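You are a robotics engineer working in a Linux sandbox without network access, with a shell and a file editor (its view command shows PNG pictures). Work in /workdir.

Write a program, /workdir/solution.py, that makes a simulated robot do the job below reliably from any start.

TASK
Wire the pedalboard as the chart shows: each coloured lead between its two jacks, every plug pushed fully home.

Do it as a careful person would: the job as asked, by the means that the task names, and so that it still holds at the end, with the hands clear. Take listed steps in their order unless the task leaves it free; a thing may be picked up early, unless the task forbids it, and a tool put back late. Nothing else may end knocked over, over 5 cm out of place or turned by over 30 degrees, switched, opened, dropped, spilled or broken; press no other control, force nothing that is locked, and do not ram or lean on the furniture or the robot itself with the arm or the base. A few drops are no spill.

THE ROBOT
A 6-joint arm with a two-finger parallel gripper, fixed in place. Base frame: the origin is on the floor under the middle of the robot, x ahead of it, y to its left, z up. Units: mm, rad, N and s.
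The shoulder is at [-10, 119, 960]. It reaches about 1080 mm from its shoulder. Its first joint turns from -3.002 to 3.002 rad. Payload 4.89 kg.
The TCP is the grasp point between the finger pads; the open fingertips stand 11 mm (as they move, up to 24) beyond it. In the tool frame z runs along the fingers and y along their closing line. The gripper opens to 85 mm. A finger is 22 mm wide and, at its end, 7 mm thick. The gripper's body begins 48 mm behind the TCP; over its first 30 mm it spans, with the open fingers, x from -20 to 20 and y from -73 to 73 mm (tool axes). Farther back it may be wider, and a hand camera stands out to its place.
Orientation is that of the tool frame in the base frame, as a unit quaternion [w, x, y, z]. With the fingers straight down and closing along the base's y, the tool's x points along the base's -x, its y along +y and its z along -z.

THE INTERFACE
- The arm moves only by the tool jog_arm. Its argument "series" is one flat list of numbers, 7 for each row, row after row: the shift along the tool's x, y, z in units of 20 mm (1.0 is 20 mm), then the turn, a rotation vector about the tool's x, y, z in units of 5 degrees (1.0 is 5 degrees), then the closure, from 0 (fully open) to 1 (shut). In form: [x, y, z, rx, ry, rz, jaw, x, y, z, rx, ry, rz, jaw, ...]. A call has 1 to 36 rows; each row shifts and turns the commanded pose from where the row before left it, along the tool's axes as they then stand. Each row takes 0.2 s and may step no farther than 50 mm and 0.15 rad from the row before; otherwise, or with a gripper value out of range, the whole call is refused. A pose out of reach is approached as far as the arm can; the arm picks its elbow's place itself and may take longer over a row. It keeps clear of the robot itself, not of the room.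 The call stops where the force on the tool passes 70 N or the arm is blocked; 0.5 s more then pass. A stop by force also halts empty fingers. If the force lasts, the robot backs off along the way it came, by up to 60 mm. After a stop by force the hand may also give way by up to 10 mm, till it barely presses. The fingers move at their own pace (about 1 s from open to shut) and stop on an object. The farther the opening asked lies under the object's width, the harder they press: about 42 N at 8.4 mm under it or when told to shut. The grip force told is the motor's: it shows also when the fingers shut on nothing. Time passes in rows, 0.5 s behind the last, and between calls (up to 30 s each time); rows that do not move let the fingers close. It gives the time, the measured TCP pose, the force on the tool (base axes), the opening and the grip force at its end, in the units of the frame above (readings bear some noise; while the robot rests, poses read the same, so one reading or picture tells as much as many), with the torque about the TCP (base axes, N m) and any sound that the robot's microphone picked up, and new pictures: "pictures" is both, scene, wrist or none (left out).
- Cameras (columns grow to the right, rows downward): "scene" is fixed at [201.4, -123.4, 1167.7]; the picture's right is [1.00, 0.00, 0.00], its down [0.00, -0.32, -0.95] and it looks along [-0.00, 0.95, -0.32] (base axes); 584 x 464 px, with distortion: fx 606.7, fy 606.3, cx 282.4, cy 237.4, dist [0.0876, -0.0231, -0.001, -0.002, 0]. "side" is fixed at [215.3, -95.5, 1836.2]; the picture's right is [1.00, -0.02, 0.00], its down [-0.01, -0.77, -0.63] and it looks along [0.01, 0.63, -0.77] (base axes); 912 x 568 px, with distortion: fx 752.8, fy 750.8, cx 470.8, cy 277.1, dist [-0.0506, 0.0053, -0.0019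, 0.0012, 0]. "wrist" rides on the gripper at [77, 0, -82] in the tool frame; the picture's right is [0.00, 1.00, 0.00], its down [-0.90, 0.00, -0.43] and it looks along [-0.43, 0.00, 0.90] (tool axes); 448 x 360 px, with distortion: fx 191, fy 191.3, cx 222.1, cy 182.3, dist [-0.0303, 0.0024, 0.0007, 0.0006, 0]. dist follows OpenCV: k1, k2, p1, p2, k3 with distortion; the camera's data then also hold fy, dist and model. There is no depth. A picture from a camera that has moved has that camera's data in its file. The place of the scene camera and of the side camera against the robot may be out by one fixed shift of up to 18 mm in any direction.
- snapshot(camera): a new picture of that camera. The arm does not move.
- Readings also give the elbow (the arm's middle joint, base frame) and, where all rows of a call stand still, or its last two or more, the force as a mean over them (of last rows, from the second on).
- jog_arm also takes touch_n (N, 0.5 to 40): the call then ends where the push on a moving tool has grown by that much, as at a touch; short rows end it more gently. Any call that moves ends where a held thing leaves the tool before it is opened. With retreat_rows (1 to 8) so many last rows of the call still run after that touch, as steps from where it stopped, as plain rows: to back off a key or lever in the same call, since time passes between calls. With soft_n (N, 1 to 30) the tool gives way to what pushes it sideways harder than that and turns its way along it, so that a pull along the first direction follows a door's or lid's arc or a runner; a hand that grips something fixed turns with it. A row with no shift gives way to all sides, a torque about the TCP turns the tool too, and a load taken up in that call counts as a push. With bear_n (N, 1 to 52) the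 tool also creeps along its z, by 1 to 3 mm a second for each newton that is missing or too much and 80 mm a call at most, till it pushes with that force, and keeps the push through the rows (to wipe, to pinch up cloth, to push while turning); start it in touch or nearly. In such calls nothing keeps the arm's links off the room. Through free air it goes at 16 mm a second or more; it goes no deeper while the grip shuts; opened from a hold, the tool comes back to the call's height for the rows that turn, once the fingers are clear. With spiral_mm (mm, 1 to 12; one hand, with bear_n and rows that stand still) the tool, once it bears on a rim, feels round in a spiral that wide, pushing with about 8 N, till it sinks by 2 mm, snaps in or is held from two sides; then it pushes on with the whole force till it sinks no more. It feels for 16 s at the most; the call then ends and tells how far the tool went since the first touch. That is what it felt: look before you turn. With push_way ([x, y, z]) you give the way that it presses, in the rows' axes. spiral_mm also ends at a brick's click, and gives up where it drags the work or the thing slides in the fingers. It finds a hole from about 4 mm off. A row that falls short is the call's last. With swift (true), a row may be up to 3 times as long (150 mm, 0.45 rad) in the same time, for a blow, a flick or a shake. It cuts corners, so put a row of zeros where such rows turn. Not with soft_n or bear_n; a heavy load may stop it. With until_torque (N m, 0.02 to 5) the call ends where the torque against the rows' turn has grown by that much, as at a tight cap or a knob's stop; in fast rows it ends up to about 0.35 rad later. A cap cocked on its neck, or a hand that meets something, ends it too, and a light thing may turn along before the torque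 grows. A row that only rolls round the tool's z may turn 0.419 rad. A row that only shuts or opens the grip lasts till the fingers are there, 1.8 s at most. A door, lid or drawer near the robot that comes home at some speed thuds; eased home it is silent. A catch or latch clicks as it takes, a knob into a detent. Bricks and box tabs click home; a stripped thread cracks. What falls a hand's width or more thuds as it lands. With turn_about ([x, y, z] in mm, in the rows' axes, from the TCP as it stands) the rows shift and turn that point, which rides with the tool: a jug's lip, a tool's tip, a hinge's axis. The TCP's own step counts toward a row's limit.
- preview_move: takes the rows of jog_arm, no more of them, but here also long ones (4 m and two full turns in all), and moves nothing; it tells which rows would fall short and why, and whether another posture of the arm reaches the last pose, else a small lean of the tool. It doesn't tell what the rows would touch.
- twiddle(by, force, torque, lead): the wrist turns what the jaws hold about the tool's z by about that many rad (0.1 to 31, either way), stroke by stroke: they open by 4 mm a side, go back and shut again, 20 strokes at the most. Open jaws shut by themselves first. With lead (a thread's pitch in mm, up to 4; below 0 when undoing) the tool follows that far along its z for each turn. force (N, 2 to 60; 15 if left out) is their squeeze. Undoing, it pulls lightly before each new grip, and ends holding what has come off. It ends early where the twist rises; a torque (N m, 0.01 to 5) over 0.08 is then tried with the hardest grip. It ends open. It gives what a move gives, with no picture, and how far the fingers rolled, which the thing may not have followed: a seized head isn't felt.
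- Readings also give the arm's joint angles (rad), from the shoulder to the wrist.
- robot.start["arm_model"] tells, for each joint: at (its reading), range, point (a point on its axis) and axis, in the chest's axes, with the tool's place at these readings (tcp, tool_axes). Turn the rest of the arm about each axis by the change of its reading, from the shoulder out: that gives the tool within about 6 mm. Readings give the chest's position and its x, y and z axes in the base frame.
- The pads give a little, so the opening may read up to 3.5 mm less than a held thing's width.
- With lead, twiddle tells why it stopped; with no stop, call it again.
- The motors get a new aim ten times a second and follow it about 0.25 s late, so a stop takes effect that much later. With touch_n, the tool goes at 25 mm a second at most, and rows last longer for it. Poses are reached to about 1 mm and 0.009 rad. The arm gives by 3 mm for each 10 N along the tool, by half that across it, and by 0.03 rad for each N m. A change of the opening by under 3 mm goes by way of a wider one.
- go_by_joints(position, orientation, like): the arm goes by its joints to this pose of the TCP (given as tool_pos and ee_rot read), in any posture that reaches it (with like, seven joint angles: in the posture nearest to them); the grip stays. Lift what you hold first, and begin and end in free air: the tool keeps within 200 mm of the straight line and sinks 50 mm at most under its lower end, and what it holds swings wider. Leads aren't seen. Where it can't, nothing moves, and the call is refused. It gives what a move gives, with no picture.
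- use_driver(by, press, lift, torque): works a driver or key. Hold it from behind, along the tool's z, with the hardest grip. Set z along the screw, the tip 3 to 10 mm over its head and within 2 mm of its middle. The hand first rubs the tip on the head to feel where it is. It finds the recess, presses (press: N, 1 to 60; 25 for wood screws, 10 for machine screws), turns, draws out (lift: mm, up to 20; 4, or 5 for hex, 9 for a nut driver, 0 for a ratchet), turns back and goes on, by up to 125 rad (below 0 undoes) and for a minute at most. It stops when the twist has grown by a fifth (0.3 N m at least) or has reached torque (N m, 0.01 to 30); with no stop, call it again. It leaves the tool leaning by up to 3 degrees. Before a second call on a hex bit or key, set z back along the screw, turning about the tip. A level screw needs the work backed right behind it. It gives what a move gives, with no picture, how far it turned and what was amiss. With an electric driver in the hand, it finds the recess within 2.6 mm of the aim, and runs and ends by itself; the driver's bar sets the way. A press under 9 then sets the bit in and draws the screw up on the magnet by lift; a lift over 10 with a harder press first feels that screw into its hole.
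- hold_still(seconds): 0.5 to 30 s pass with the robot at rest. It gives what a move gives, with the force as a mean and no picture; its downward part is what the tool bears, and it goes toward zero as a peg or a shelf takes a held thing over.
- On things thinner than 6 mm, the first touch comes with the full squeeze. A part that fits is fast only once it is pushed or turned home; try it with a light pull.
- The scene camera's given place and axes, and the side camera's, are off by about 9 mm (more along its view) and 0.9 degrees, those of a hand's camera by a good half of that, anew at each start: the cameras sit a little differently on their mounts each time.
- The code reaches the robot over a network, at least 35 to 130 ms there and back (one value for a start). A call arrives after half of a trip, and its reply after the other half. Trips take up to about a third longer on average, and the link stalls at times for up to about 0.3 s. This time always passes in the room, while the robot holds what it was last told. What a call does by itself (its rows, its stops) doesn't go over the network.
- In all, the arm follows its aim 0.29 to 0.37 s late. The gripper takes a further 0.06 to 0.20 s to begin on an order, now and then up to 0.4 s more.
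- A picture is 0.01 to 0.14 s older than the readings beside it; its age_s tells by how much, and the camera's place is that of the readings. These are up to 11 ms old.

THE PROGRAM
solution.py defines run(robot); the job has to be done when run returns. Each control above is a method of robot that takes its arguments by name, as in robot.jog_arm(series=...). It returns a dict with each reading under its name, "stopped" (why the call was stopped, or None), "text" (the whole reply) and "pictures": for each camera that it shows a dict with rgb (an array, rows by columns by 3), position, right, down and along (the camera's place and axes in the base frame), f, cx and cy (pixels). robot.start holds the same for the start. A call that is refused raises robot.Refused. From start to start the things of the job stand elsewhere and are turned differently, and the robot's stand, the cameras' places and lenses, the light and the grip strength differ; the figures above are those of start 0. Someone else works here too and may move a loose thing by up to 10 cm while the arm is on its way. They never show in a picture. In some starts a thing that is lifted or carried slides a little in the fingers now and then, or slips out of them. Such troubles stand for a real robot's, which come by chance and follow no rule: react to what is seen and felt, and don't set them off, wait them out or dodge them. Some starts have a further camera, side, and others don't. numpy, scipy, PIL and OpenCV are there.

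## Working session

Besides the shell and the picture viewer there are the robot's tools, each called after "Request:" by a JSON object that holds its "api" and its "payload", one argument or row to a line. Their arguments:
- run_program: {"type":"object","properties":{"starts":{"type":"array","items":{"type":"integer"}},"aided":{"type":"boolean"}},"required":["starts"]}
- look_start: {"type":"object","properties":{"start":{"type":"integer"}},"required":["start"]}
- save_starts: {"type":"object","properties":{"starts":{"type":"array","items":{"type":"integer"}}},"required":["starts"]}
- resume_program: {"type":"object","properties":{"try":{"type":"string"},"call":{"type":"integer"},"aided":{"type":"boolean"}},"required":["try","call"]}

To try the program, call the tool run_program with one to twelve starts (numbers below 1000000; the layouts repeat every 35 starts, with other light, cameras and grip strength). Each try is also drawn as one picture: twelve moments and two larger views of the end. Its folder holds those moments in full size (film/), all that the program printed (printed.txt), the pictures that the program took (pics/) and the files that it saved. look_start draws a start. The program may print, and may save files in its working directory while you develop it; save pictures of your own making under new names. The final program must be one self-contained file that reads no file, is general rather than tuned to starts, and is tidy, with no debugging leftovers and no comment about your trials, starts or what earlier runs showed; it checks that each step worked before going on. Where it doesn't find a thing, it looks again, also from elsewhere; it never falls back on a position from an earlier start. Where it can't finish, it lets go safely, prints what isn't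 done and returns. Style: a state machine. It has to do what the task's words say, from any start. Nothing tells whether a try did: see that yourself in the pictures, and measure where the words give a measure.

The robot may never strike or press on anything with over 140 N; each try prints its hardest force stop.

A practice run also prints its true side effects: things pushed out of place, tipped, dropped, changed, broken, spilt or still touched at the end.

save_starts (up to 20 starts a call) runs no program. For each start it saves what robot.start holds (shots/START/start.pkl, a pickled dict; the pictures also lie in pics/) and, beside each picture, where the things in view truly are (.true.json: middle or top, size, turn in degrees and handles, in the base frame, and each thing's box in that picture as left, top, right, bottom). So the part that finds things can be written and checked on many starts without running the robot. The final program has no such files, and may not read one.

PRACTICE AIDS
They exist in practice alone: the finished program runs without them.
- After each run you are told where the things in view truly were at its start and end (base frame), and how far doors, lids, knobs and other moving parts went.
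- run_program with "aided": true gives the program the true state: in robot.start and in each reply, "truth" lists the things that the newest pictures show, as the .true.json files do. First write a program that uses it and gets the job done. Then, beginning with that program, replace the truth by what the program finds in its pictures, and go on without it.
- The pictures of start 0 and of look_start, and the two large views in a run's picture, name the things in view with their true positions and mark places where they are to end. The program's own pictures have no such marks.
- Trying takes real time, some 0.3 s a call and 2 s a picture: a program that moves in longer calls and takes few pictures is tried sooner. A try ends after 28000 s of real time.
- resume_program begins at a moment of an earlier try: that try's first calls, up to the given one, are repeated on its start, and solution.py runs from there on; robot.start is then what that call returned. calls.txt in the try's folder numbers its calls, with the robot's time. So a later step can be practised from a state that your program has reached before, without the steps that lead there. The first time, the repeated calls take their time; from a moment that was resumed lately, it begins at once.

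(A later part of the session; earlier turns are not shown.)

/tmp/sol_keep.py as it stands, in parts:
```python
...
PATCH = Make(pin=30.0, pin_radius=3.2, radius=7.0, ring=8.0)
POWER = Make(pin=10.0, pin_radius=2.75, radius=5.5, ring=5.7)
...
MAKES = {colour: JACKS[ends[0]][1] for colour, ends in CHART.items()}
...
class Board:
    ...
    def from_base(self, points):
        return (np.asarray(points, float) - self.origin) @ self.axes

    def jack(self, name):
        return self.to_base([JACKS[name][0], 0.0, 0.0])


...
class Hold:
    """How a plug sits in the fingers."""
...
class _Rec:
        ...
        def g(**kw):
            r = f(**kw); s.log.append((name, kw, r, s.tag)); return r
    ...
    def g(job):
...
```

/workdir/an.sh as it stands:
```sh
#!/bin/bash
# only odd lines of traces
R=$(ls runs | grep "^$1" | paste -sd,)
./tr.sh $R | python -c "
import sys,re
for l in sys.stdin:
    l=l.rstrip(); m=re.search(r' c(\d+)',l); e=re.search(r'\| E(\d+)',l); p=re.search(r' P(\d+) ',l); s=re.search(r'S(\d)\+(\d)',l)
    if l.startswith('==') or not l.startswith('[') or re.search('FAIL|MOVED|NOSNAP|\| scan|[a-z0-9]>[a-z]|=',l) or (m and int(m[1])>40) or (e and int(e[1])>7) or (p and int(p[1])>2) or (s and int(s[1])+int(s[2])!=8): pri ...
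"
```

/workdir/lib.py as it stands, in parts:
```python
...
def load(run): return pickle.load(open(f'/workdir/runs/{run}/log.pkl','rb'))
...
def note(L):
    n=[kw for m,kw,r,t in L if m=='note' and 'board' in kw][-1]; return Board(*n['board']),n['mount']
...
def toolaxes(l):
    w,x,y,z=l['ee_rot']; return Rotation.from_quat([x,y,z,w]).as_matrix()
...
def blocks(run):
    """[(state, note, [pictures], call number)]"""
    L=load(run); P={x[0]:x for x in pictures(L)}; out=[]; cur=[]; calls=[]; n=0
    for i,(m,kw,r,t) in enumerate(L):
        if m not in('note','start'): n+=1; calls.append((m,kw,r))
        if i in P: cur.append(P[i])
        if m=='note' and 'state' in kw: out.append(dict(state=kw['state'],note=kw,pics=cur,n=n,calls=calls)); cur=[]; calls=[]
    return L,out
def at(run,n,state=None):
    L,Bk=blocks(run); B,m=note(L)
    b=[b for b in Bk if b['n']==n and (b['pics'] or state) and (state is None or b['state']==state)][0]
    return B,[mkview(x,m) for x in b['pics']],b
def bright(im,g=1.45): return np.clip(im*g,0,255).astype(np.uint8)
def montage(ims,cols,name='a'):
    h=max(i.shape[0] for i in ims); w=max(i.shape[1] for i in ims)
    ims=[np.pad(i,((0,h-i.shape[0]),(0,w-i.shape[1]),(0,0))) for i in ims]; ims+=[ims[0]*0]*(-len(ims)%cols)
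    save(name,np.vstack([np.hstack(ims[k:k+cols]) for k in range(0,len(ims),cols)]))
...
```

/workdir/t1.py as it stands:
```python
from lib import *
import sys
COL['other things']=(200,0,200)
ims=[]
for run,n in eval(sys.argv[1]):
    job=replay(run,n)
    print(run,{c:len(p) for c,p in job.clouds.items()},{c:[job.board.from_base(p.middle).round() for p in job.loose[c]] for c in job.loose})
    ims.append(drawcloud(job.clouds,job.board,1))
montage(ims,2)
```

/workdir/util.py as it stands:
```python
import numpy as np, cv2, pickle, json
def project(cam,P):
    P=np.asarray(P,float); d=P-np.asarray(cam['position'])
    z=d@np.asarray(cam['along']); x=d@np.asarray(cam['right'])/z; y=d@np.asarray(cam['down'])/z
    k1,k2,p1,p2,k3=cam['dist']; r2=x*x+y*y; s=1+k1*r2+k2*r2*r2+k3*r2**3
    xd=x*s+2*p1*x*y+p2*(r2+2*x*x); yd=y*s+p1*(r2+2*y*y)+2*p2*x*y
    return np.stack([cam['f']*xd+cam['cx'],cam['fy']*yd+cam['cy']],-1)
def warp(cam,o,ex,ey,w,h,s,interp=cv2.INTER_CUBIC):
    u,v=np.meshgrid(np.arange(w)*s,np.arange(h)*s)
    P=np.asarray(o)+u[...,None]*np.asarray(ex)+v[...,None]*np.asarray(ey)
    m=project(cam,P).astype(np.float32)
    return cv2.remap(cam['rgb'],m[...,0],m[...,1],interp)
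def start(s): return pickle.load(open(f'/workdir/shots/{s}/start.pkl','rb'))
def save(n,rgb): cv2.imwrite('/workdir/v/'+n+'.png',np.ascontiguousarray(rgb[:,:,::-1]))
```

```bash
cd /workdir && sed -i "s/re.search('FAIL/re.search(r'FAIL/" an.sh; ./tr.sh 012_start41,012_start45 | cut -c1-230
```

```text
== 012_start41
[37] S8+0 y(-27,-128,6,h21,p0) y(30,-109,6,h21,p0) w(71,-53,6,h-12,p0) w(129,-67,6,h-12,p0) b(108,-172,7,h-1,p0) b(168,-174,7,h-2,p0) r(-145,-77,7,h-14,p0) r(-87,-91,7,h-13,p0)  | r(-145,-77,7,h-14,p0) -> [-240 -75 -35] t20 o25 c0
[71] S8+0 r(-242,-87,7,h11,p0) r(-94,-91,7,h-37,p0)  | r(-94,-91,7,h-37,p0) -> [-180 -75 -35] t20 o25 c0 | G14.0 [-1 0 -0.3]
[106] S8+0 r(-185,-86,7,h3,p0)  | y(-27,-128,6,h21,p0) -> DRIVE 9V t20 o22 c0 | G10.7 [0.4 -0 0.3] | E4 P2 10.2 snap
[146] S7+1 y(27,-96,6,h-56,p0)  | y(27,-96,6,h-56,p0) -> POWER 1 t20 o22 c0 | G10.7 [0.1 0 -0.5] | E2 P2 10.3 snap
[184] S6+2   | w(71,-53,6,h-11,p0) -> POWER 3 t20 o22 c0 | G10.6 [0.8 -0 -0.4] | E3 P2 10.6 snap
[223] S5+3 w(139,-59,6,h-20,p0) b(84,-155,7,h3,p0)  | w(139,-59,6,h-20,p0) -> ECHO 9V t20 o22 c0 | G10.8 [0.1 0 -0.3] | E6 P2 10.5 snap
[265] S4+4 b(97,-128,7,h-8,p0) b(170,-168,7,h-19,p0)  | b(170,-168,7,h-19,p0) -> AMP IN t20 roll -10 o25 c0 | G13.9 [-0.6 0 0] | E3 P2 30.9 snap
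[303] S3+5   | b(95,-127,7,h-7,p0) -> ECHO OUT t20 o20 c78 slide [-15 2] | G20.1 FAIL
[332] S3+5 b(88,-128,7,h55,p0)  | b(88,-128,7,h55,p0) -> ECHO OUT t20 o20 c21 slide [24 -17] | G13.7 [0.8 -0 2.9] | E4 P2 31.5 snap
[373] S2+6   | r(-185,-86,7,h2,p0) -> [-0 -135 -35] t20 o25 c0 | G14.2 [-0.3 0 0]
[407] S2+6 r(-147,-157,7,h39,p0) r(0,-145,7,h-9,p0)  | r(-147,-157,7,h39,p0) -> DRIVE OUT t20 o25 c3 slide [12 9] | G13.8 [-0.5 0 -0.3] | E2 P2 30.1 snap
[446] S1+7 r(13,-131,7,h-63,p0)  | r(13,-131,7,h-63,p0) -> ECHO IN t20 o25 c3 slide [-13 -7] | G13.8 [-0.1 -0 0.2] | E3 P2 30.5 snap
[488] S0+8   | park
== 012_start45
[37] S8+0 y(-51,-122,6,h12,p0) y(8,-111,6,h12,p0) w(136,-39,6,h-6,p0) w(196,-46,6,h-6,p0) b(165,-158,7,h8,p0) b(230,-154,7,h5,p0) r(-213,-89,7,h-10,p0) r(-153,-99,7,h-10,p0)  | y(-51,-122,6,h12,p0) -> DRIVE 9V t20 o22 c0 | G10.7 [
[76] S7+1 y(9,-97,6,h-51,p0)  | y(9,-97,6,h-51,p0) -> POWER 1 t20 o22 c0 | G10.9 [0.3 -0 0.7] | E6 P2 12.1 snap
[118] S6+2   | w(136,-39,6,h-6,p0) -> POWER 3 t20 o22 c0 | G10.7 [0.7 -0 0.9] | E3 P2 12.4 snap
[157] S5+3 w(198,-47,6,h-34,p0) b(114,-135,7,h13,p0) b(229,-152,7,h-12,p0)  | w(198,-47,6,h-34,p0) -> ECHO 9V t20 o22 c0 | G10.8 [1.5 0 1] | E2 P2 10.9 snap
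[196] S4+4 b(94,-126,7,h10,p0) b(229,-150,7,h-24,p0)  | b(229,-150,7,h-24,p0) -> AMP IN t20 o25 c0 | G14.1 [1 0 -0.8] | E6 P2 30.5 snap
[238] S3+5   | b(94,-126,7,h10,p0) -> ECHO OUT t20 o20 c66 slide [-15 -3] | G20.7 FAIL
[266] S3+5 b(83,-130,7,h70,p0)  | b(83,-130,7,h70,p0) -> ECHO OUT t20 o20 c30 slide [14 -5] | G13.7 [1.2 -0 2.8] | E3 P2 31.4 snap
[308] S2+6   | r(-154,-99,7,h-9,p0) -> [0 -135 -35] t20 o25 c0 | G14.1 [0.2 0 0.5]
[341] S2+6 r(-142,-147,7,h35,p0) r(1,-146,7,h-11,p0)  | r(-142,-147,7,h35,p0) -> DRIVE OUT t20 o25 c3 slide [-12 -9] | G13.8 [0.5 0 0.4] | E3 P2 30.5 snap
[382] S1+7 r(11,-135,7,h-64,p0)  | r(11,-135,7,h-64,p0) -> ECHO IN t20 o25 c4 slide [-20 7] | G13.7 [-0.2 -0 0.7] | E4 P2 30.3 snap
[424] S0+8   | park
```

Request:
{"api": "run_program", "payload": {
  "starts": [48,49,50,52,53,54,55,56]
}}

```text
start 48: the program ran to its end; ended at 682 s after 506 calls; force stops 0; side effects: none; picture: runs/013_start48/film.png
truly, at the start (base frame, mm): red patch lead middle [374.0, 404.0, 743.0]; red plug middle [321.0, 493.0, 747.0], turned 14.0 degrees; red plug middle [379.0, 507.0, 747.0], turned 14.0 degrees; blue patch lead middle [599.0, 343.0, 743.0]; blue plug middle [592.0, 446.0, 747.0], turned -13.0 degrees; blue plug middle [650.0, 433.0, 747.0], turned -13.0 degrees; yellow power lead middle [524.0, 402.0, 743.0]; yellow plug middle [465.0, 474.0, 745.0], turned 20.0 degrees; yellow plug middle [521.0, 495.0, 745.0], turned 20.0 degrees; white power lead middle [604.0, 463.0, 743.0]; white plug middle [566.0, 548.0, 745.0], turned 6.0 degrees; white plug middle [625.0, 554.0, 745.0], turned 6.0 degrees; brown mailer right inner wall middle [146.0, 501.0, 741.0], turned to -0.0 degrees (shut 90.0, open 0.0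); brown mailer right wall top middle [110.0, 501.0, 741.0], turned to -0.0 degrees (shut 90.0, open 0.0); tuner box middle [200.0, 616.0, 748.0], turned 5.0 degrees; brown mailer right outer wall middle [73.0, 501.0, 741.0], turned to -0.0 degrees (shut 90.0, open 0.0)
truly, at the end (base frame, mm): red patch lead middle [485.0, 514.0, 772.0]; red plug middle [401.0, 603.0, 782.0], turned 0.0 degrees; red plug middle [571.0, 603.0, 782.0], turned 0.0 degrees; blue patch lead middle [683.0, 507.0, 765.0]; blue plug middle [643.0, 603.0, 782.0], turned 0.0 degrees; blue plug middle [712.0, 603.0, 782.0], turned 0.0 degrees; yellow power lead middle [409.0, 506.0, 768.0]; yellow plug middle [365.0, 593.0, 782.0], turned 0.0 degrees; yellow plug middle [454.0, 592.0, 782.0], turned 0.0 degrees; white power lead middle [562.0, 507.0, 765.0]; white plug middle [518.0, 592.0, 782.0], turned 0.0 degrees; white plug middle [607.0, 592.0, 782.0], turned 0.0 degrees; tuner box middle [200.0, 616.0, 748.0], turned 5.0 degrees; brown mailer right inner wall middle [146.0, 501.0, 741.0], turned to -0.0 degrees (shut 90.0, open 0.0)
truly, parts that move: brown mailer right inner wall turns from 90 (shut) to 0 (open) degrees: -0 at the start, -0 to -0 on the way, -0 at the end; brown mailer right wall top turns from 90 (shut) to 0 (open) degrees: -0 at the start, -0 to -0 on the way, -0 at the end; brown mailer right outer wall turns from 90 (shut) to 0 (open) degrees: -0 at the start, -0 to -0 on the way, -0 at the end
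All leads are wired and pushed home.
moves 12 snaps 8

start 49: the program ran to its end; ended at 526 s after 386 calls; force stops 0; side effects: none; picture: runs/013_start49/film.png
truly, at the start (base frame, mm): red patch lead middle [50.0, 548.0, 743.0]; red plug middle [-20.0, 623.0, 747.0], turned 26.0 degrees; red plug middle [33.0, 650.0, 747.0], turned 26.0 degrees; blue patch lead middle [385.0, 814.0, 743.0]; blue plug middle [306.0, 881.0, 747.0], turned 32.0 degrees; blue plug middle [357.0, 913.0, 747.0], turned 33.0 degrees; yellow power lead middle [206.0, 651.0, 743.0]; yellow plug middle [123.0, 694.0, 745.0], turned 44.0 degrees; yellow plug middle [167.0, 735.0, 745.0], turned 44.0 degrees; white power lead middle [258.0, 718.0, 743.0]; white plug middle [197.0, 789.0, 745.0], turned 22.0 degrees; white plug middle [252.0, 812.0, 745.0], turned 22.0 degrees
truly, at the end (base frame, mm): red patch lead middle [156.0, 742.0, 772.0]; red plug middle [34.0, 745.0, 782.0], turned 45.0 degrees; red plug middle [154.0, 865.0, 782.0], turned 45.0 degrees; blue patch lead middle [298.0, 872.0, 768.0]; blue plug middle [205.0, 916.0, 782.0], turned 45.0 degrees; blue plug middle [254.0, 965.0, 782.0], turned 45.0 degrees; yellow power lead middle [108.0, 683.0, 769.0]; yellow plug middle [16.0, 713.0, 782.0], turned 45.0 degrees; yellow plug middle [79.0, 776.0, 782.0], turned 45.0 degrees; white power lead middle [215.0, 792.0, 765.0]; white plug middle [124.0, 821.0, 782.0], turned 45.0 degrees; white plug middle [187.0, 884.0, 782.0], turned 46.0 degrees; tuner box middle [-117.0, 612.0, 748.0], turned 50.0 degrees; brown mailer right inner wall middle [-74.0, 493.0, 741.0], turned to -0.0 degrees (shut 90.0, open 0.0)
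truly, parts that move: brown mailer right inner wall turns from 90 (shut) to 0 (open) degrees: -0 at the start, -0 to -0 on the way, -0 at the end; brown mailer right wall top turns from 90 (shut) to 0 (open) degrees: -0 at the start, -0 to -0 on the way, -0 at the end; brown mailer right outer wall turns from 90 (shut) to 0 (open) degrees: -0 at the start, -0 to -0 on the way, -0 at the end
All leads are wired and pushed home.
moves 9 snaps 8

start 50: the program ran to its end; ended at 665 s after 468 calls; force stops 0; side effects: none; picture: runs/013_start50/film.png
truly, at the start (base frame, mm): red patch lead middle [462.0, 416.0, 744.0]; red plug middle [407.0, 504.0, 747.0], turned 15.0 degrees; red plug middle [465.0, 520.0, 747.0], turned 14.0 degrees; blue patch lead middle [831.0, 362.0, 743.0]; blue plug middle [774.0, 449.0, 747.0], turned 16.0 degrees; blue plug middle [831.0, 465.0, 747.0], turned 16.0 degrees; yellow power lead middle [492.0, 436.0, 743.0]; yellow plug middle [516.0, 526.0, 745.0], turned -34.0 degrees; yellow plug middle [566.0, 492.0, 745.0], turned -33.0 degrees; white power lead middle [709.0, 445.0, 743.0]; white plug middle [704.0, 539.0, 745.0], turned -15.0 degrees; white plug middle [762.0, 523.0, 745.0], turned -15.0 degrees
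truly, at the end (base frame, mm): red patch lead middle [585.0, 514.0, 771.0]; red plug middle [501.0, 603.0, 782.0], turned 0.0 degrees; red plug middle [671.0, 603.0, 782.0], turned 0.0 degrees; blue patch lead middle [777.0, 506.0, 768.0]; blue plug middle [743.0, 603.0, 782.0], turned 0.0 degrees; blue plug middle [812.0, 603.0, 782.0], turned 0.0 degrees; yellow power lead middle [509.0, 507.0, 768.0]; yellow plug middle [465.0, 593.0, 782.0], turned 0.0 degrees; yellow plug middle [554.0, 593.0, 782.0], turned 0.0 degrees; white power lead middle [663.0, 507.0, 765.0]; white plug middle [618.0, 593.0, 782.0], turned 1.0 degrees; white plug middle [707.0, 593.0, 782.0], turned 0.0 degrees; tuner box middle [300.0, 616.0, 748.0], turned 5.0 degrees; brown mailer right inner wall middle [246.0, 501.0, 741.0], turned to -0.0 degrees (shut 90.0, open 0.0)
truly, parts that move: brown mailer right inner wall turns from 90 (shut) to 0 (open) degrees: -0 at the start, -0 to -0 on the way, -0 at the end; brown mailer right wall top turns from 90 (shut) to 0 (open) degrees: -0 at the start, -0 to -0 on the way, -0 at the end; brown mailer right outer wall turns from 90 (shut) to 0 (open) degrees: -0 at the start, -0 to -0 on the way, -0 at the end
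All leads are wired and pushed home.
moves 11 snaps 8

start 52: the program ran to its end; ended at 627 s after 472 calls; force stops 0; side effects: none; picture: runs/013_start52/film.png
truly, at the start (base frame, mm): red patch lead middle [197.0, 512.0, 743.0]; red plug middle [93.0, 519.0, 747.0], turned 70.0 degrees; red plug middle [115.0, 575.0, 747.0], turned 67.0 degrees; blue patch lead middle [438.0, 824.0, 743.0]; blue plug middle [334.0, 819.0, 747.0], turned 76.0 degrees; blue plug middle [349.0, 877.0, 747.0], turned 76.0 degrees; yellow power lead middle [185.0, 602.0, 743.0]; yellow plug middle [118.0, 666.0, 745.0], turned 28.0 degrees; yellow plug middle [171.0, 694.0, 745.0], turned 28.0 degrees; white power lead middle [263.0, 689.0, 743.0]; white plug middle [195.0, 753.0, 745.0], turned 28.0 degrees; white plug middle [248.0, 782.0, 745.0], turned 28.0 degrees; brown mailer right inner wall middle [-74.0, 422.0, 741.0], turned to -0.0 degrees (shut 90.0, open 0.0); tuner box middle [-117.0, 542.0, 748.0], turned 50.0 degrees; brown mailer right wall top middle [-100.0, 397.0, 741.0], turned to -0.0 degrees (shut 90.0, open 0.0); brown mailer right front ear middle [-77.0, 300.0, 741.0], turned to -0.0 degrees (shut 90.0, open 0.0)
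truly, at the end (base frame, mm): red patch lead middle [156.0, 672.0, 771.0]; red plug middle [34.0, 675.0, 782.0], turned 45.0 degrees; red plug middle [154.0, 795.0, 782.0], turned 45.0 degrees; blue patch lead middle [298.0, 801.0, 768.0]; blue plug middle [205.0, 846.0, 782.0], turned 45.0 degrees; blue plug middle [254.0, 895.0, 782.0], turned 45.0 degrees; yellow power lead middle [107.0, 612.0, 768.0]; yellow plug middle [16.0, 642.0, 782.0], turned 45.0 degrees; yellow plug middle [79.0, 705.0, 782.0], turned 45.0 degrees; white power lead middle [215.0, 721.0, 765.0]; white plug middle [124.0, 750.0, 782.0], turned 45.0 degrees; white plug middle [187.0, 813.0, 782.0], turned 45.0 degrees; tuner box middle [-117.0, 542.0, 748.0], turned 50.0 degrees; brown mailer right inner wall middle [-74.0, 422.0, 741.0], turned to -0.0 degrees (shut 90.0, open 0.0)
truly, parts that move: brown mailer right inner wall turns from 90 (shut) to 0 (open) degrees: -0 at the start, -0 to -0 on the way, -0 at the end; brown mailer right wall top turns from 90 (shut) to 0 (open) degrees: -0 at the start, -0 to -0 on the way, -0 at the end; brown mailer right front ear turns from 90 (shut) to 0 (open) degrees: -0 at the start, -0 to -0 on the way, -0 at the end; brown mailer right lid wing turns from 90 (shut) to 0 (open) degrees: 0 at the start, 0 to 0 on the way, 0 at the end; brown mailer right outer wall turns from 90 (shut) to 0 (open) degrees: -0 at the start, -0 to -0 on the way, -0 at the end
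All leads are wired and pushed home.
moves 11 snaps 8

start 53: the program ran to its end; ended at 654 s after 465 calls; force stops 0; side effects: none; picture: runs/013_start53/film.png
truly, at the start (base frame, mm): red patch lead middle [76.0, 506.0, 743.0]; red plug middle [-24.0, 533.0, 747.0], turned 58.0 degrees; red plug middle [8.0, 584.0, 747.0], turned 58.0 degrees; blue patch lead middle [271.0, 766.0, 743.0]; blue plug middle [202.0, 844.0, 747.0], turned 25.0 degrees; blue plug middle [256.0, 869.0, 747.0], turned 25.0 degrees; yellow power lead middle [151.0, 568.0, 743.0]; yellow plug middle [71.0, 616.0, 745.0], turned 40.0 degrees; yellow plug middle [117.0, 655.0, 745.0], turned 40.0 degrees; white power lead middle [177.0, 686.0, 743.0]; white plug middle [88.0, 714.0, 745.0], turned 54.0 degrees; white plug middle [123.0, 763.0, 745.0], turned 55.0 degrees
truly, at the end (base frame, mm): red patch lead middle [85.0, 672.0, 771.0]; red plug middle [-37.0, 675.0, 782.0], turned 45.0 degrees; red plug middle [83.0, 795.0, 782.0], turned 45.0 degrees; blue patch lead middle [227.0, 801.0, 767.0]; blue plug middle [134.0, 846.0, 782.0], turned 45.0 degrees; blue plug middle [183.0, 895.0, 782.0], turned 45.0 degrees; yellow power lead middle [36.0, 612.0, 766.0]; yellow plug middle [-55.0, 642.0, 782.0], turned 45.0 degrees; yellow plug middle [8.0, 705.0, 782.0], turned 45.0 degrees; white power lead middle [145.0, 721.0, 766.0]; white plug middle [53.0, 750.0, 782.0], turned 45.0 degrees; white plug middle [116.0, 813.0, 782.0], turned 45.0 degrees; tuner box middle [-188.0, 542.0, 748.0], turned 50.0 degrees; brown mailer right inner wall middle [-145.0, 422.0, 741.0], turned to -0.0 degrees (shut 90.0, open 0.0)
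truly, parts that move: brown mailer right inner wall turns from 90 (shut) to 0 (open) degrees: -0 at the start, -0 to -0 on the way, -0 at the end; brown mailer right wall top turns from 90 (shut) to 0 (open) degrees: -0 at the start, -0 to -0 on the way, -0 at the end; brown mailer right outer wall turns from 90 (shut) to 0 (open) degrees: -0 at the start, -0 to -0 on the way, -0 at the end
All leads are wired and pushed home.
moves 11 snaps 8

start 54: the program ran to its end; ended at 611 s after 470 calls; force stops 0; side effects: none; picture: runs/013_start54/film.png
truly, at the start (base frame, mm): red patch lead middle [431.0, 418.0, 743.0]; red plug middle [442.0, 521.0, 747.0], turned -23.0 degrees; red plug middle [497.0, 497.0, 747.0], turned -23.0 degrees; blue patch lead middle [858.0, 450.0, 743.0]; blue plug middle [788.0, 527.0, 747.0], turned 25.0 degrees; blue plug middle [843.0, 552.0, 747.0], turned 25.0 degrees; yellow power lead middle [538.0, 437.0, 743.0]; yellow plug middle [546.0, 530.0, 745.0], turned -24.0 degrees; yellow plug middle [601.0, 506.0, 745.0], turned -24.0 degrees; white power lead middle [716.0, 394.0, 743.0]; white plug middle [663.0, 471.0, 745.0], turned 17.0 degrees; white plug middle [720.0, 488.0, 745.0], turned 17.0 degrees
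truly, at the end (base frame, mm): red patch lead middle [585.0, 514.0, 771.0]; red plug middle [501.0, 603.0, 782.0], turned 0.0 degrees; red plug middle [671.0, 603.0, 782.0], turned 0.0 degrees; blue patch lead middle [777.0, 506.0, 768.0]; blue plug middle [743.0, 603.0, 782.0], turned 0.0 degrees; blue plug middle [812.0, 603.0, 782.0], turned 0.0 degrees; yellow power lead middle [509.0, 507.0, 769.0]; yellow plug middle [465.0, 593.0, 782.0], turned 0.0 degrees; yellow plug middle [554.0, 593.0, 782.0], turned 0.0 degrees; white power lead middle [662.0, 507.0, 765.0]; white plug middle [618.0, 593.0, 782.0], turned 1.0 degrees; white plug middle [707.0, 593.0, 782.0], turned 0.0 degrees; tuner box middle [300.0, 616.0, 748.0], turned 5.0 degrees; brown mailer right inner wall middle [246.0, 501.0, 741.0], turned to -0.0 degrees (shut 90.0, open 0.0); brown mailer right wall top middle [210.0, 501.0, 741.0], turned to -0.0 degrees (shut 90.0, open 0.0)
truly, parts that move: brown mailer right inner wall turns from 90 (shut) to 0 (open) degrees: -0 at the start, -0 to -0 on the way, -0 at the end; brown mailer right wall top turns from 90 (shut) to 0 (open) degrees: -0 at the start, -0 to -0 on the way, -0 at the end; brown mailer right outer wall turns from 90 (shut) to 0 (open) degrees: -0 at the start, -0 to -0 on the way, -0 at the end
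All leads are wired and pushed home.
moves 11 snaps 8

start 55: the program ran to its end; ended at 643 s after 469 calls; force stops 0; side effects: none; picture: runs/013_start55/film.png
truly, at the start (base frame, mm): red patch lead middle [397.0, 353.0, 743.0]; red plug middle [379.0, 454.0, 747.0], turned -7.0 degrees; red plug middle [439.0, 447.0, 747.0], turned -7.0 degrees; blue patch lead middle [853.0, 380.0, 743.0]; blue plug middle [782.0, 456.0, 747.0], turned 26.0 degrees; blue plug middle [836.0, 482.0, 747.0], turned 26.0 degrees; yellow power lead middle [538.0, 408.0, 743.0]; yellow plug middle [481.0, 481.0, 745.0], turned 19.0 degrees; yellow plug middle [537.0, 501.0, 745.0], turned 19.0 degrees; white power lead middle [673.0, 426.0, 743.0]; white plug middle [648.0, 516.0, 745.0], turned -3.0 degrees; white plug middle [708.0, 513.0, 745.0], turned -3.0 degrees
truly, at the end (base frame, mm): red patch lead middle [535.0, 465.0, 771.0]; red plug middle [451.0, 553.0, 782.0], turned 0.0 degrees; red plug middle [621.0, 553.0, 782.0], turned 0.0 degrees; blue patch lead middle [727.0, 456.0, 767.0]; blue plug middle [693.0, 553.0, 782.0], turned 0.0 degrees; blue plug middle [762.0, 553.0, 782.0], turned 0.0 degrees; yellow power lead middle [458.0, 458.0, 765.0]; yellow plug middle [415.0, 543.0, 782.0], turned 0.0 degrees; yellow plug middle [504.0, 543.0, 782.0], turned 0.0 degrees; white power lead middle [613.0, 457.0, 765.0]; white plug middle [568.0, 542.0, 781.0], turned 1.0 degrees; white plug middle [657.0, 543.0, 782.0], turned 0.0 degrees; tuner box middle [250.0, 566.0, 748.0], turned 5.0 degrees; brown mailer right inner wall middle [196.0, 451.0, 741.0], turned to -0.0 degrees (shut 90.0, open 0.0)
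truly, parts that move: brown mailer right inner wall turns from 90 (shut) to 0 (open) degrees: -0 at the start, -0 to -0 on the way, -0 at the end; brown mailer right wall top turns from 90 (shut) to 0 (open) degrees: -0 at the start, -0 to -0 on the way, -0 at the end; brown mailer right outer wall turns from 90 (shut) to 0 (open) degrees: -0 at the start, -0 to -0 on the way, -0 at the end
All leads are wired and pushed home.
moves 11 snaps 8

start 56: the program ran to its end; ended at 633 s after 466 calls; force stops 0; side effects: none; picture: runs/013_start56/film.png
truly, at the start (base frame, mm): red patch lead middle [313.0, 437.0, 743.0]; red plug middle [329.0, 539.0, 747.0], turned -26.0 degrees; red plug middle [383.0, 513.0, 747.0], turned -26.0 degrees; blue patch lead middle [824.0, 428.0, 743.0]; blue plug middle [783.0, 524.0, 747.0], turned 6.0 degrees; blue plug middle [843.0, 530.0, 747.0], turned 6.0 degrees; yellow power lead middle [576.0, 495.0, 743.0]; yellow plug middle [588.0, 559.0, 745.0], turned 1.0 degrees; yellow plug middle [648.0, 560.0, 745.0], turned 1.0 degrees; white power lead middle [604.0, 376.0, 743.0]; white plug middle [585.0, 466.0, 746.0], turned -7.0 degrees; white plug middle [643.0, 461.0, 745.0], turned -6.0 degrees
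truly, at the end (base frame, mm): red patch lead middle [534.0, 514.0, 774.0]; red plug middle [451.0, 603.0, 782.0], turned 0.0 degrees; red plug middle [621.0, 603.0, 782.0], turned 0.0 degrees; blue patch lead middle [727.0, 505.0, 767.0]; blue plug middle [693.0, 603.0, 782.0], turned 0.0 degrees; blue plug middle [762.0, 603.0, 782.0], turned 0.0 degrees; yellow power lead middle [453.0, 509.0, 775.0]; yellow plug middle [415.0, 592.0, 781.0], turned 4.0 degrees; yellow plug middle [504.0, 592.0, 781.0], turned 0.0 degrees; white power lead middle [612.0, 507.0, 766.0]; white plug middle [568.0, 592.0, 782.0], turned 0.0 degrees; white plug middle [657.0, 592.0, 782.0], turned 0.0 degrees; tuner box middle [250.0, 616.0, 748.0], turned 5.0 degrees; brown mailer right inner wall middle [196.0, 501.0, 741.0], turned to -0.0 degrees (shut 90.0, open 0.0)
truly, parts that move: brown mailer right inner wall turns from 90 (shut) to 0 (open) degrees: -0 at the start, -0 to -0 on the way, -0 at the end; brown mailer right wall top turns from 90 (shut) to 0 (open) degrees: -0 at the start, -0 to -0 on the way, -0 at the end; brown mailer right outer wall turns from 90 (shut) to 0 (open) degrees: -0 at the start, -0 to -0 on the way, -0 at the end
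All leads are wired and pushed home.
moves 10 snaps 9
```

```bash
cd /workdir; ./an.sh 013; ./tr.sh 013_start56 | cut -c1-250
```

```text
== 013_start48
[224] S5+3 w(141,-38,6,h-16,p0) b(75,-138,7,h-15,p0) b(162,-180,7,h-25,p0)  | w(141,-38,6,h-16,p0) -> ECHO 9V t20 o22 c0 | G11.0 [0.8 -0 -0.7] | E18 P2 10.7 snap
[319] S3+5   | b(83,-127,7,h-12,p0) -> ECHO OUT t20 o20 c54 | G20.1 FAIL
== 013_start49
== 013_start50
[262] S4+4   | b(190,-166,7,h18,p0) -> ECHO OUT t20 o25 c0 | G13.9 [0.6 0 -0.1] | E9 P2 30.8 snap
== 013_start52
== 013_start53
== 013_start54
[104] S8+0 r(-179,-116,7,h0,p0)  | y(-40,-75,6,h-22,p0) -> DRIVE 9V t20 o22 c0 | G10.8 [-0.8 -0 -0.6] | E9 P2 10.5 snap
== 013_start55
[226] S5+3 w(168,-44,6,h-33,p0) P3=0.7 | w(168,-44,6,h-33,p0) -> ECHO 9V t20 o22 c0 | G10.7 [-0.1 -0 0.1] | E6 P2 10.4 snap
== 013_start56
[76] S6+1 y(-30,-92,6,h-36,p0)  | y(-30,-92,6,h-36,p0) -> POWER 1 t20 o22 c0 | G10.8 [-0.4 0 0.5] | E6 P2 10.9 snap
[277] S2+6   | r(-157,-102,7,h-26,p0) -> [-0 -135 -35] t10 o25 c100 slide [-27 13] | G14.0 [0.6 0 0.3]
[312] S3+5 y(-77,-29,6,h18,p0) r(-129,-150,7,h22,p0) r(-28,-143,7,h-0,p0)  | y(-32,-13,42,h0,p0) -> POWER 1 t20 o20 c0 | G11.1 [-0.5 0 0.3] P4 10.6 NOSNAP
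[383] S2+6   | r(-129,-150,7,h22,p0) -> DRIVE OUT t38 o20 c91 slide [-14 -6] | G14.1 [0.8 -0 0.4] | E2 P2 30.4 snap
== 013_start56
[37] S8+0 y(52,-46,6,h2,p0) y(112,-44,6,h1,p0) w(48,-139,6,h-6,p0) w(107,-144,6,h-5,p0) b(248,-91,7,h7,p0) b(308,-85,7,h6,p0) r(-211,-75,7,h-27,p0) r(-157,-102,7,h-26,p0)  | y(52,-46,6,h2,p0) -> DRIVE 9V t20 o22 c0 | G10.9 [-0.2 -0 -0.1] | E3 P2 10.2
[76] S6+1 y(-30,-92,6,h-36,p0)  | y(-30,-92,6,h-36,p0) -> POWER 1 t20 o22 c0 | G10.8 [-0.4 0 0.5] | E6 P2 10.9 snap
[118] S6+2 r(-157,-102,7,h-26,p0)  | w(48,-138,6,h-6,p0) -> POWER 3 t20 o22 c0 | G11.0 [-0.1 0 -0.3] | E6 P2 10.7 snap
[160] S5+3 w(133,-121,6,h-58,p0)  | w(133,-121,6,h-58,p0) -> ECHO 9V t20 o22 c0 | G10.7 [0.1 -0 0.1] | E3 P2 10.5 snap
[199] S4+4   | b(248,-91,7,h7,p0) -> ECHO OUT t20 o25 c0 | G13.7 [1.1 -0 0.8] | E3 P2 30.8 snap
[238] S3+5 b(301,-80,7,h-47,p0)  | b(301,-80,7,h-47,p0) -> AMP IN t20 o25 c0 | G13.9 [-0.4 -0 1.1] | E3 P2 31.1 snap
[277] S2+6   | r(-157,-102,7,h-26,p0) -> [-0 -135 -35] t10 o25 c100 slide [-27 13] | G14.0 [0.6 0 0.3]
[312] S3+5 y(-77,-29,6,h18,p0) r(-129,-150,7,h22,p0) r(-28,-143,7,h-0,p0)  | y(-32,-13,42,h0,p0) -> POWER 1 t20 o20 c0 | G11.1 [-0.5 0 0.3] P4 10.6 NOSNAP
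[343] S3+5   | y(-77,-29,6,h17,p0) -> DRIVE 9V t20 o22 c3 | G10.9 [0.4 -0 0.4] | E3 P2 11 snap
[383] S2+6   | r(-129,-150,7,h22,p0) -> DRIVE OUT t38 o20 c91 slide [-14 -6] | G14.1 [0.8 -0 0.4] | E2 P2 30.4 snap
[423] S1+7 r(5,-110,7,h-51,p0)  | r(5,-110,7,h-51,p0) -> ECHO IN t20 o25 c3 slide [-12 -9] | G14.1 [-1 0 -0.2] | E4 P2 30.3 snap
[465] S0+8   | park
```

```bash
cd /workdir && cat > t6.py <<'E'
from lib import *
import sys
# scan pictures: run, call numbers, station indices
run=sys.argv[1]; ims=[]
for n in eval(sys.argv[2]):
    B,V,b=at(run,n); V.sort(key=lambda v:B.from_base(v.place)[0])
    ims+=[bright(V[i].rgb)[::-1,::-1] for i in eval(sys.argv[3])]
montage(ims,int(sys.argv[4]) if len(sys.argv)>4 else 3)
E
python t6.py 013_start56 "[465]" "[1,2,3]"
```

```text
(no output)
```

View /workdir/v/a.png

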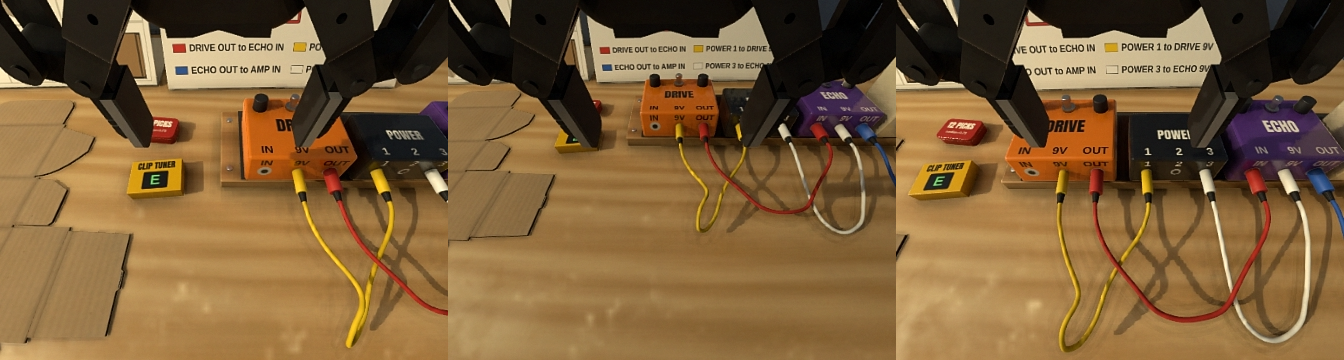

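```bash
cd /workdir && cat > t7.py <<'E'
from lib import *
import sys
ims=[]
for run,n0 in eval(sys.argv[1]):
    L,Bk=blocks(run); B,m=note(L)
    i0=[i for i,b in enumerate(Bk) if b['n']==n0 and b['state']=='scan'][0]
    for b in Bk[i0+1:]:
        if b['state'] in('scan',): break
        if b['state'] in('lift','carry','press'):
            for x in b['pics']: ims.append(cv2.resize(bright(x[2]['rgb'],1.7)[120:260,172:272],None,fx=3,fy=3,interpolation=cv2.INTER_CUBIC))
        if b['state']=='enter':
            h=b['note']['hold']; H=Hold(**h); mk=MAKES[b['note']['plug']['colour']]; out=[]
            for mm,kw,r in b['calls']:
                if 'touch_n' in kw:
                    tip=(np.array(r['tool_pos'])+toolaxes(r)@(H.front+H.way*mk.pin)-B.jack(b['note']['jack']))@B.axes
                    out.append(str(tip.round(1)))
            print(run,n0,' '.join(out))
montage(ims,6)
E
python t7.py "[('013_start48',224),('013_start50',262),('013_start54',104),('012_start40',385)]"
```

```text
013_start48 224 [ 0.1  1.  -0.2] [0.4 2.8 1.4] [-0.3  1.2 -3.1] [ 2.6  1.4 -0.1] [-0.1  4.7  0.8]
013_start50 262 [ 0.4  2.7 -0.6] [-0.2  7.   1. ]
013_start54 104 [-0.1  1.1 -0.1] [0.2 4.6 1.5]
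012_start40 385 [-0.2  0.7  0.5] [-0.1  0.4  1.6] [-0.1  7.2 -3.4]
```

View /workdir/v/a.png

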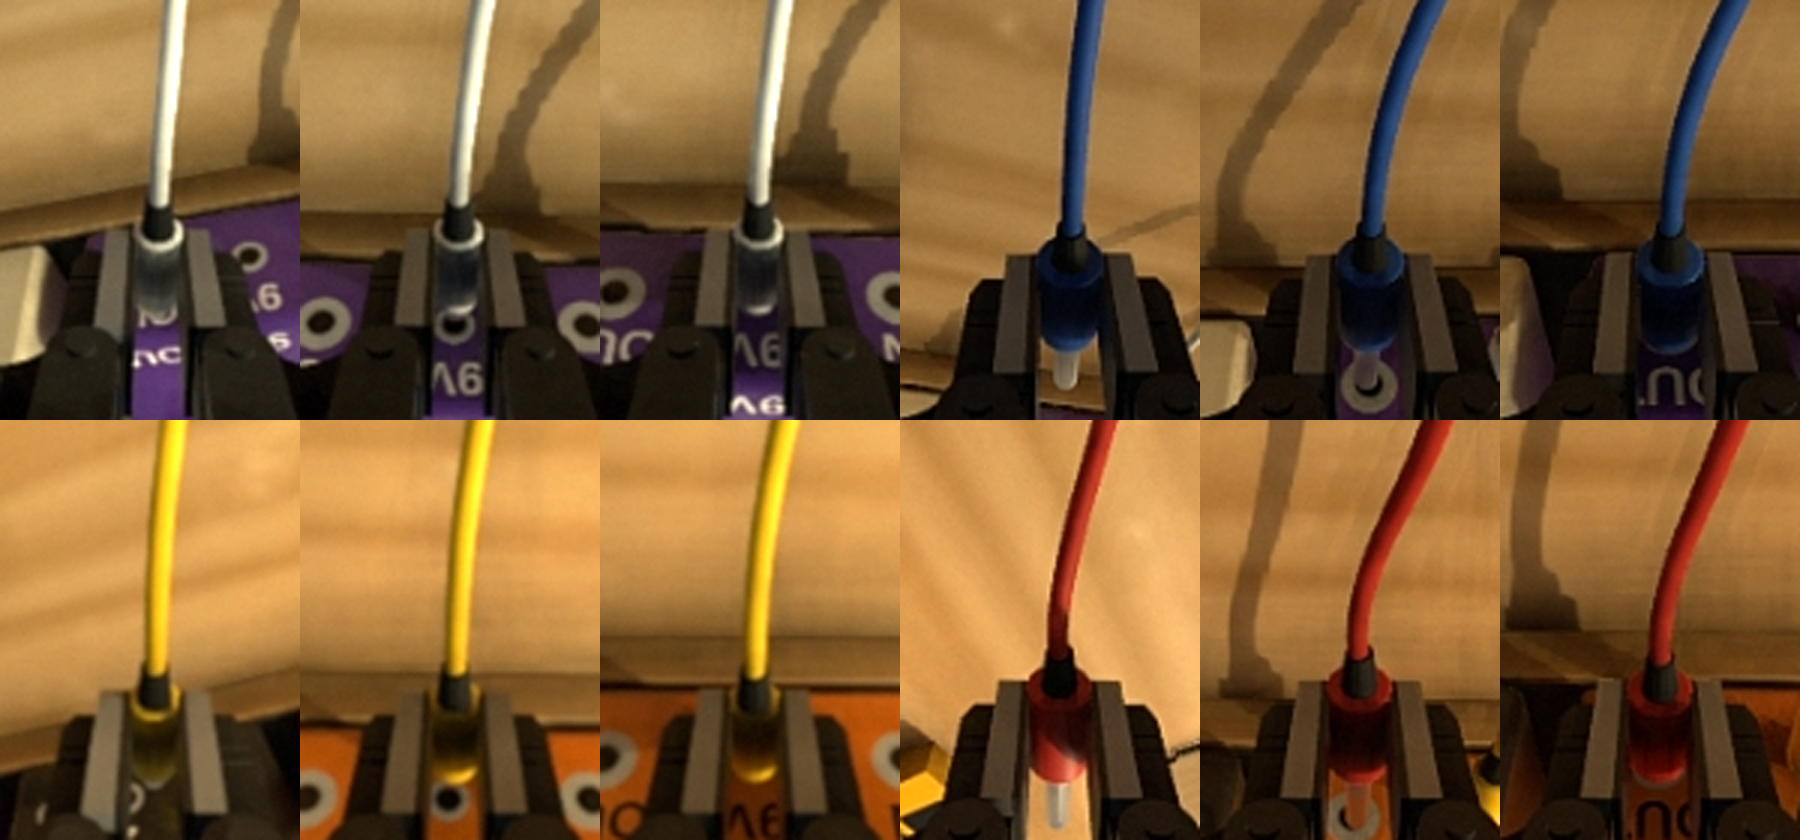

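```bash
cd /workdir && cat > t8.py <<'E'
from lib import *
import sys
D={PATCH:[],POWER:[]}; M={PATCH:[],POWER:[]}; E={PATCH:[],POWER:[]}; G=[]
for run in sorted(r for r in os.listdir('runs') if any(r.startswith(a) for a in sys.argv[1:])):
    L,Bk=blocks(run); B,m=note(L); g=[]
    for b in Bk:
        if b['state'] in('enter','press'):
            H=Hold(**b['note']['hold']); mk=MAKES[b['note']['plug']['colour']]
            T=[(np.array(r['tool_pos'])+toolaxes(r)@(H.front+H.way*mk.pin)-B.jack(b['note']['jack']))@B.axes for mm,kw,r in b['calls'] if 'touch_n' in kw]
            if b['state']=='enter': D[mk].append(T[-1][1]); M[mk]+=[t[1] for t in T[:-1]]
            else: E[mk].append(T[-1]); g.append([r['grip_force'] for mm,kw,r in b['calls'] if 'grip_force' in r][-1])
    G.append(np.median(g))
for mk in D:
    print(mk.pin,'in',np.sort(D[mk]).round(1)[:14],np.median(D[mk]),len(D[mk]),'miss',np.sort(M[mk]).round(1))
    print('   end',np.mean(E[mk],0),np.std(E[mk],0),np.min(E[mk],0),np.max(E[mk],0))
print(np.round(G))
E
python t8.py 010 012 013
```

```text
30.0 in [4.7 5.6 5.6 5.6 5.8 5.8 5.9 5.9 6.1 6.2 6.2 6.3 6.3 6.3] 6.887186893168436 80 miss [0.4 0.7 2.7 2.7]
   end [ 0.15 30.71 -0.41] [0.22 0.76 0.38] [-0.31 29.63 -1.99] [ 0.64 33.51  0.47]
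10.0 in [4.1 4.1 4.1 4.1 4.1 4.2 4.2 4.2 4.2 4.3 4.3 4.4 4.4 4.4] 4.937304518192756 81 miss [1.  1.1 1.2 1.4 2.8 3.3]
   end [ 0.18 10.95 -0.49] [0.18 0.94 0.4 ] [-0.29  9.49 -1.47] [ 0.55 13.67  0.73]
[41. 38. 42. 33. 25. 45. 45. 28. 44. 25. 22. 26. 29. 20. 27. 24. 23. 38. 36. 31.]
```

```bash
cd /workdir && cat > t9.py <<'E'
from lib import *
import sys,re,glob,json
for run in sorted(r for r in os.listdir('runs') if any(r.startswith(a) for a in sys.argv[1:])):
    n=int(run.split('start')[1])%35
    L=load(run); B,m=note(L); T=[]
    for f in glob.glob(f'shots/{n}/**/*.true.json',recursive=True):
        j=json.load(open(f)); j=j if isinstance(j,list) else j.get('things',j)
        T+=[t for t in j if t['name'].endswith('plug')]
    t=[kw['text'] for mm,kw,r,_ in L if mm=='note' and kw.get('state')=='scan'][0]
    d=[min(np.linalg.norm(B.from_base(q['centre'])[:2]-[int(x),int(y)]) for q in T if q['name'][0]==c) for c,x,y in re.findall(r'(\w)\((-?\d+),(-?\d+)',t)]
    print(run,round(max(d)),end='; ')
E
python t9.py 010 012 013; cat runs/013_start56/printed.txt; ls runs/013_start56
```

```text
010_start16 11; 010_start2 11; 010_start3 10; 010_start7 10; 012_start36 11; 012_start40 11; 012_start41 10; 012_start43 11; 012_start44 10; 012_start45 11; 012_start46 11; 012_start47 11; 013_start48 11; 013_start49 11; 013_start50 11; 013_start52 11; 013_start53 11; 013_start54 10; 013_start55 10; 013_start56 10; All leads are wired and pushed home.
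moves 10 snaps 9
calls.txt
film
film.png
log.pkl
pics
printed.txt
solution.py
trace.txt
```

```bash
cd /workdir && python t1.py "[('013_start56',37),('013_start56',118),('012_start45',118),('012_start45',238),('013_start48',184),('013_start48',319)]" 2>&1 | tail -3 | cut -c1-100; ./tr.sh 013_start48 | cut -c1-60
```

```text
    b=[b for b in Bk if b['n']==n and (b['pics'] or state) and (state is None or b['state']==state)]
      ~~~~~~~~~~~~~~~~~~~~~~~~~~~~~~~~~~~~~~~~~~~~~~~~~~~~~~~~~~~~~~~~~~~~~~~~~~~~~~~~~~~~~~~~~~~~~~
IndexError: list index out of range
== 013_start48
[37] S8+0 y(-21,-131,6,h22,p0) y(35,-110,6,h23,p0) w(79,-57,
[70] S8+0 r(-241,-115,7,h9,p0) r(-111,-106,7,h-27,p0)  | r(-
[104] S8+0 r(-242,-113,7,h13,p0) r(-184,-100,7,h7,p0)  | y(-
[144] S7+1 y(32,-96,6,h-57,p0)  | y(32,-96,6,h-57,p0) -> POW
[182] S6+2   | w(79,-56,6,h8,p0) -> POWER 3 t20 o22 c0 | G10
[224] S5+3 w(141,-38,6,h-16,p0) b(75,-138,7,h-15,p0) b(162,-
[279] S4+4 b(86,-127,7,h-12,p0)  | b(162,-180,7,h-27,p0) -> 
[319] S3+5   | b(83,-127,7,h-12,p0) -> ECHO OUT t20 o20 c54 
[347] S3+5 b(76,-128,7,h49,p0)  | b(76,-128,7,h49,p0) -> ECH
[387] S2+6   | r(-184,-100,7,h7,p0) -> [0 -135 -35] t20 o25 
[421] S2+6 r(-156,-163,7,h44,p0) r(0,-145,7,h-11,p0)  | r(-1
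[464] S1+7 r(12,-132,7,h-63,p0)  | r(12,-132,7,h-63,p0) -> E
[505] S0+8   | park
```

View /workdir/v/a.png

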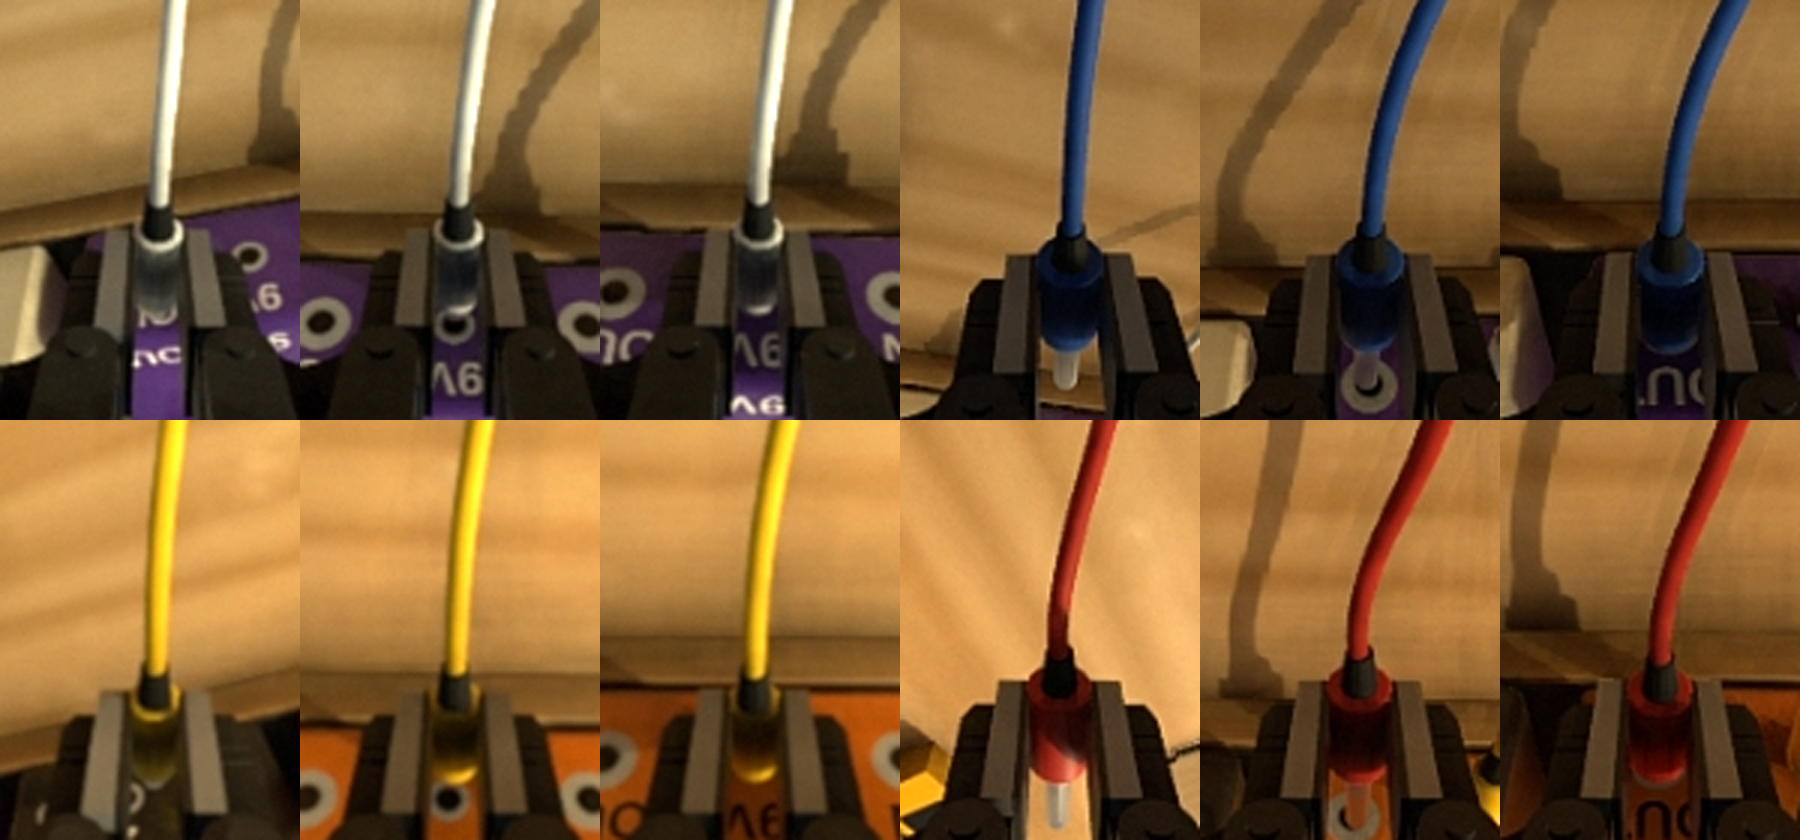

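```bash
cd /workdir && python t1.py "[('013_start56',37),('013_start56',118),('012_start45',118),('012_start45',238),('013_start48',182),('013_start48',319)]" 2>&1 | tail -1 | cut -c1-100
```

```text
013_start48 {'yellow': 718, 'white': 900, 'blue': 2098, 'red': 2433, 'other things': 3396} {'yellow'
```

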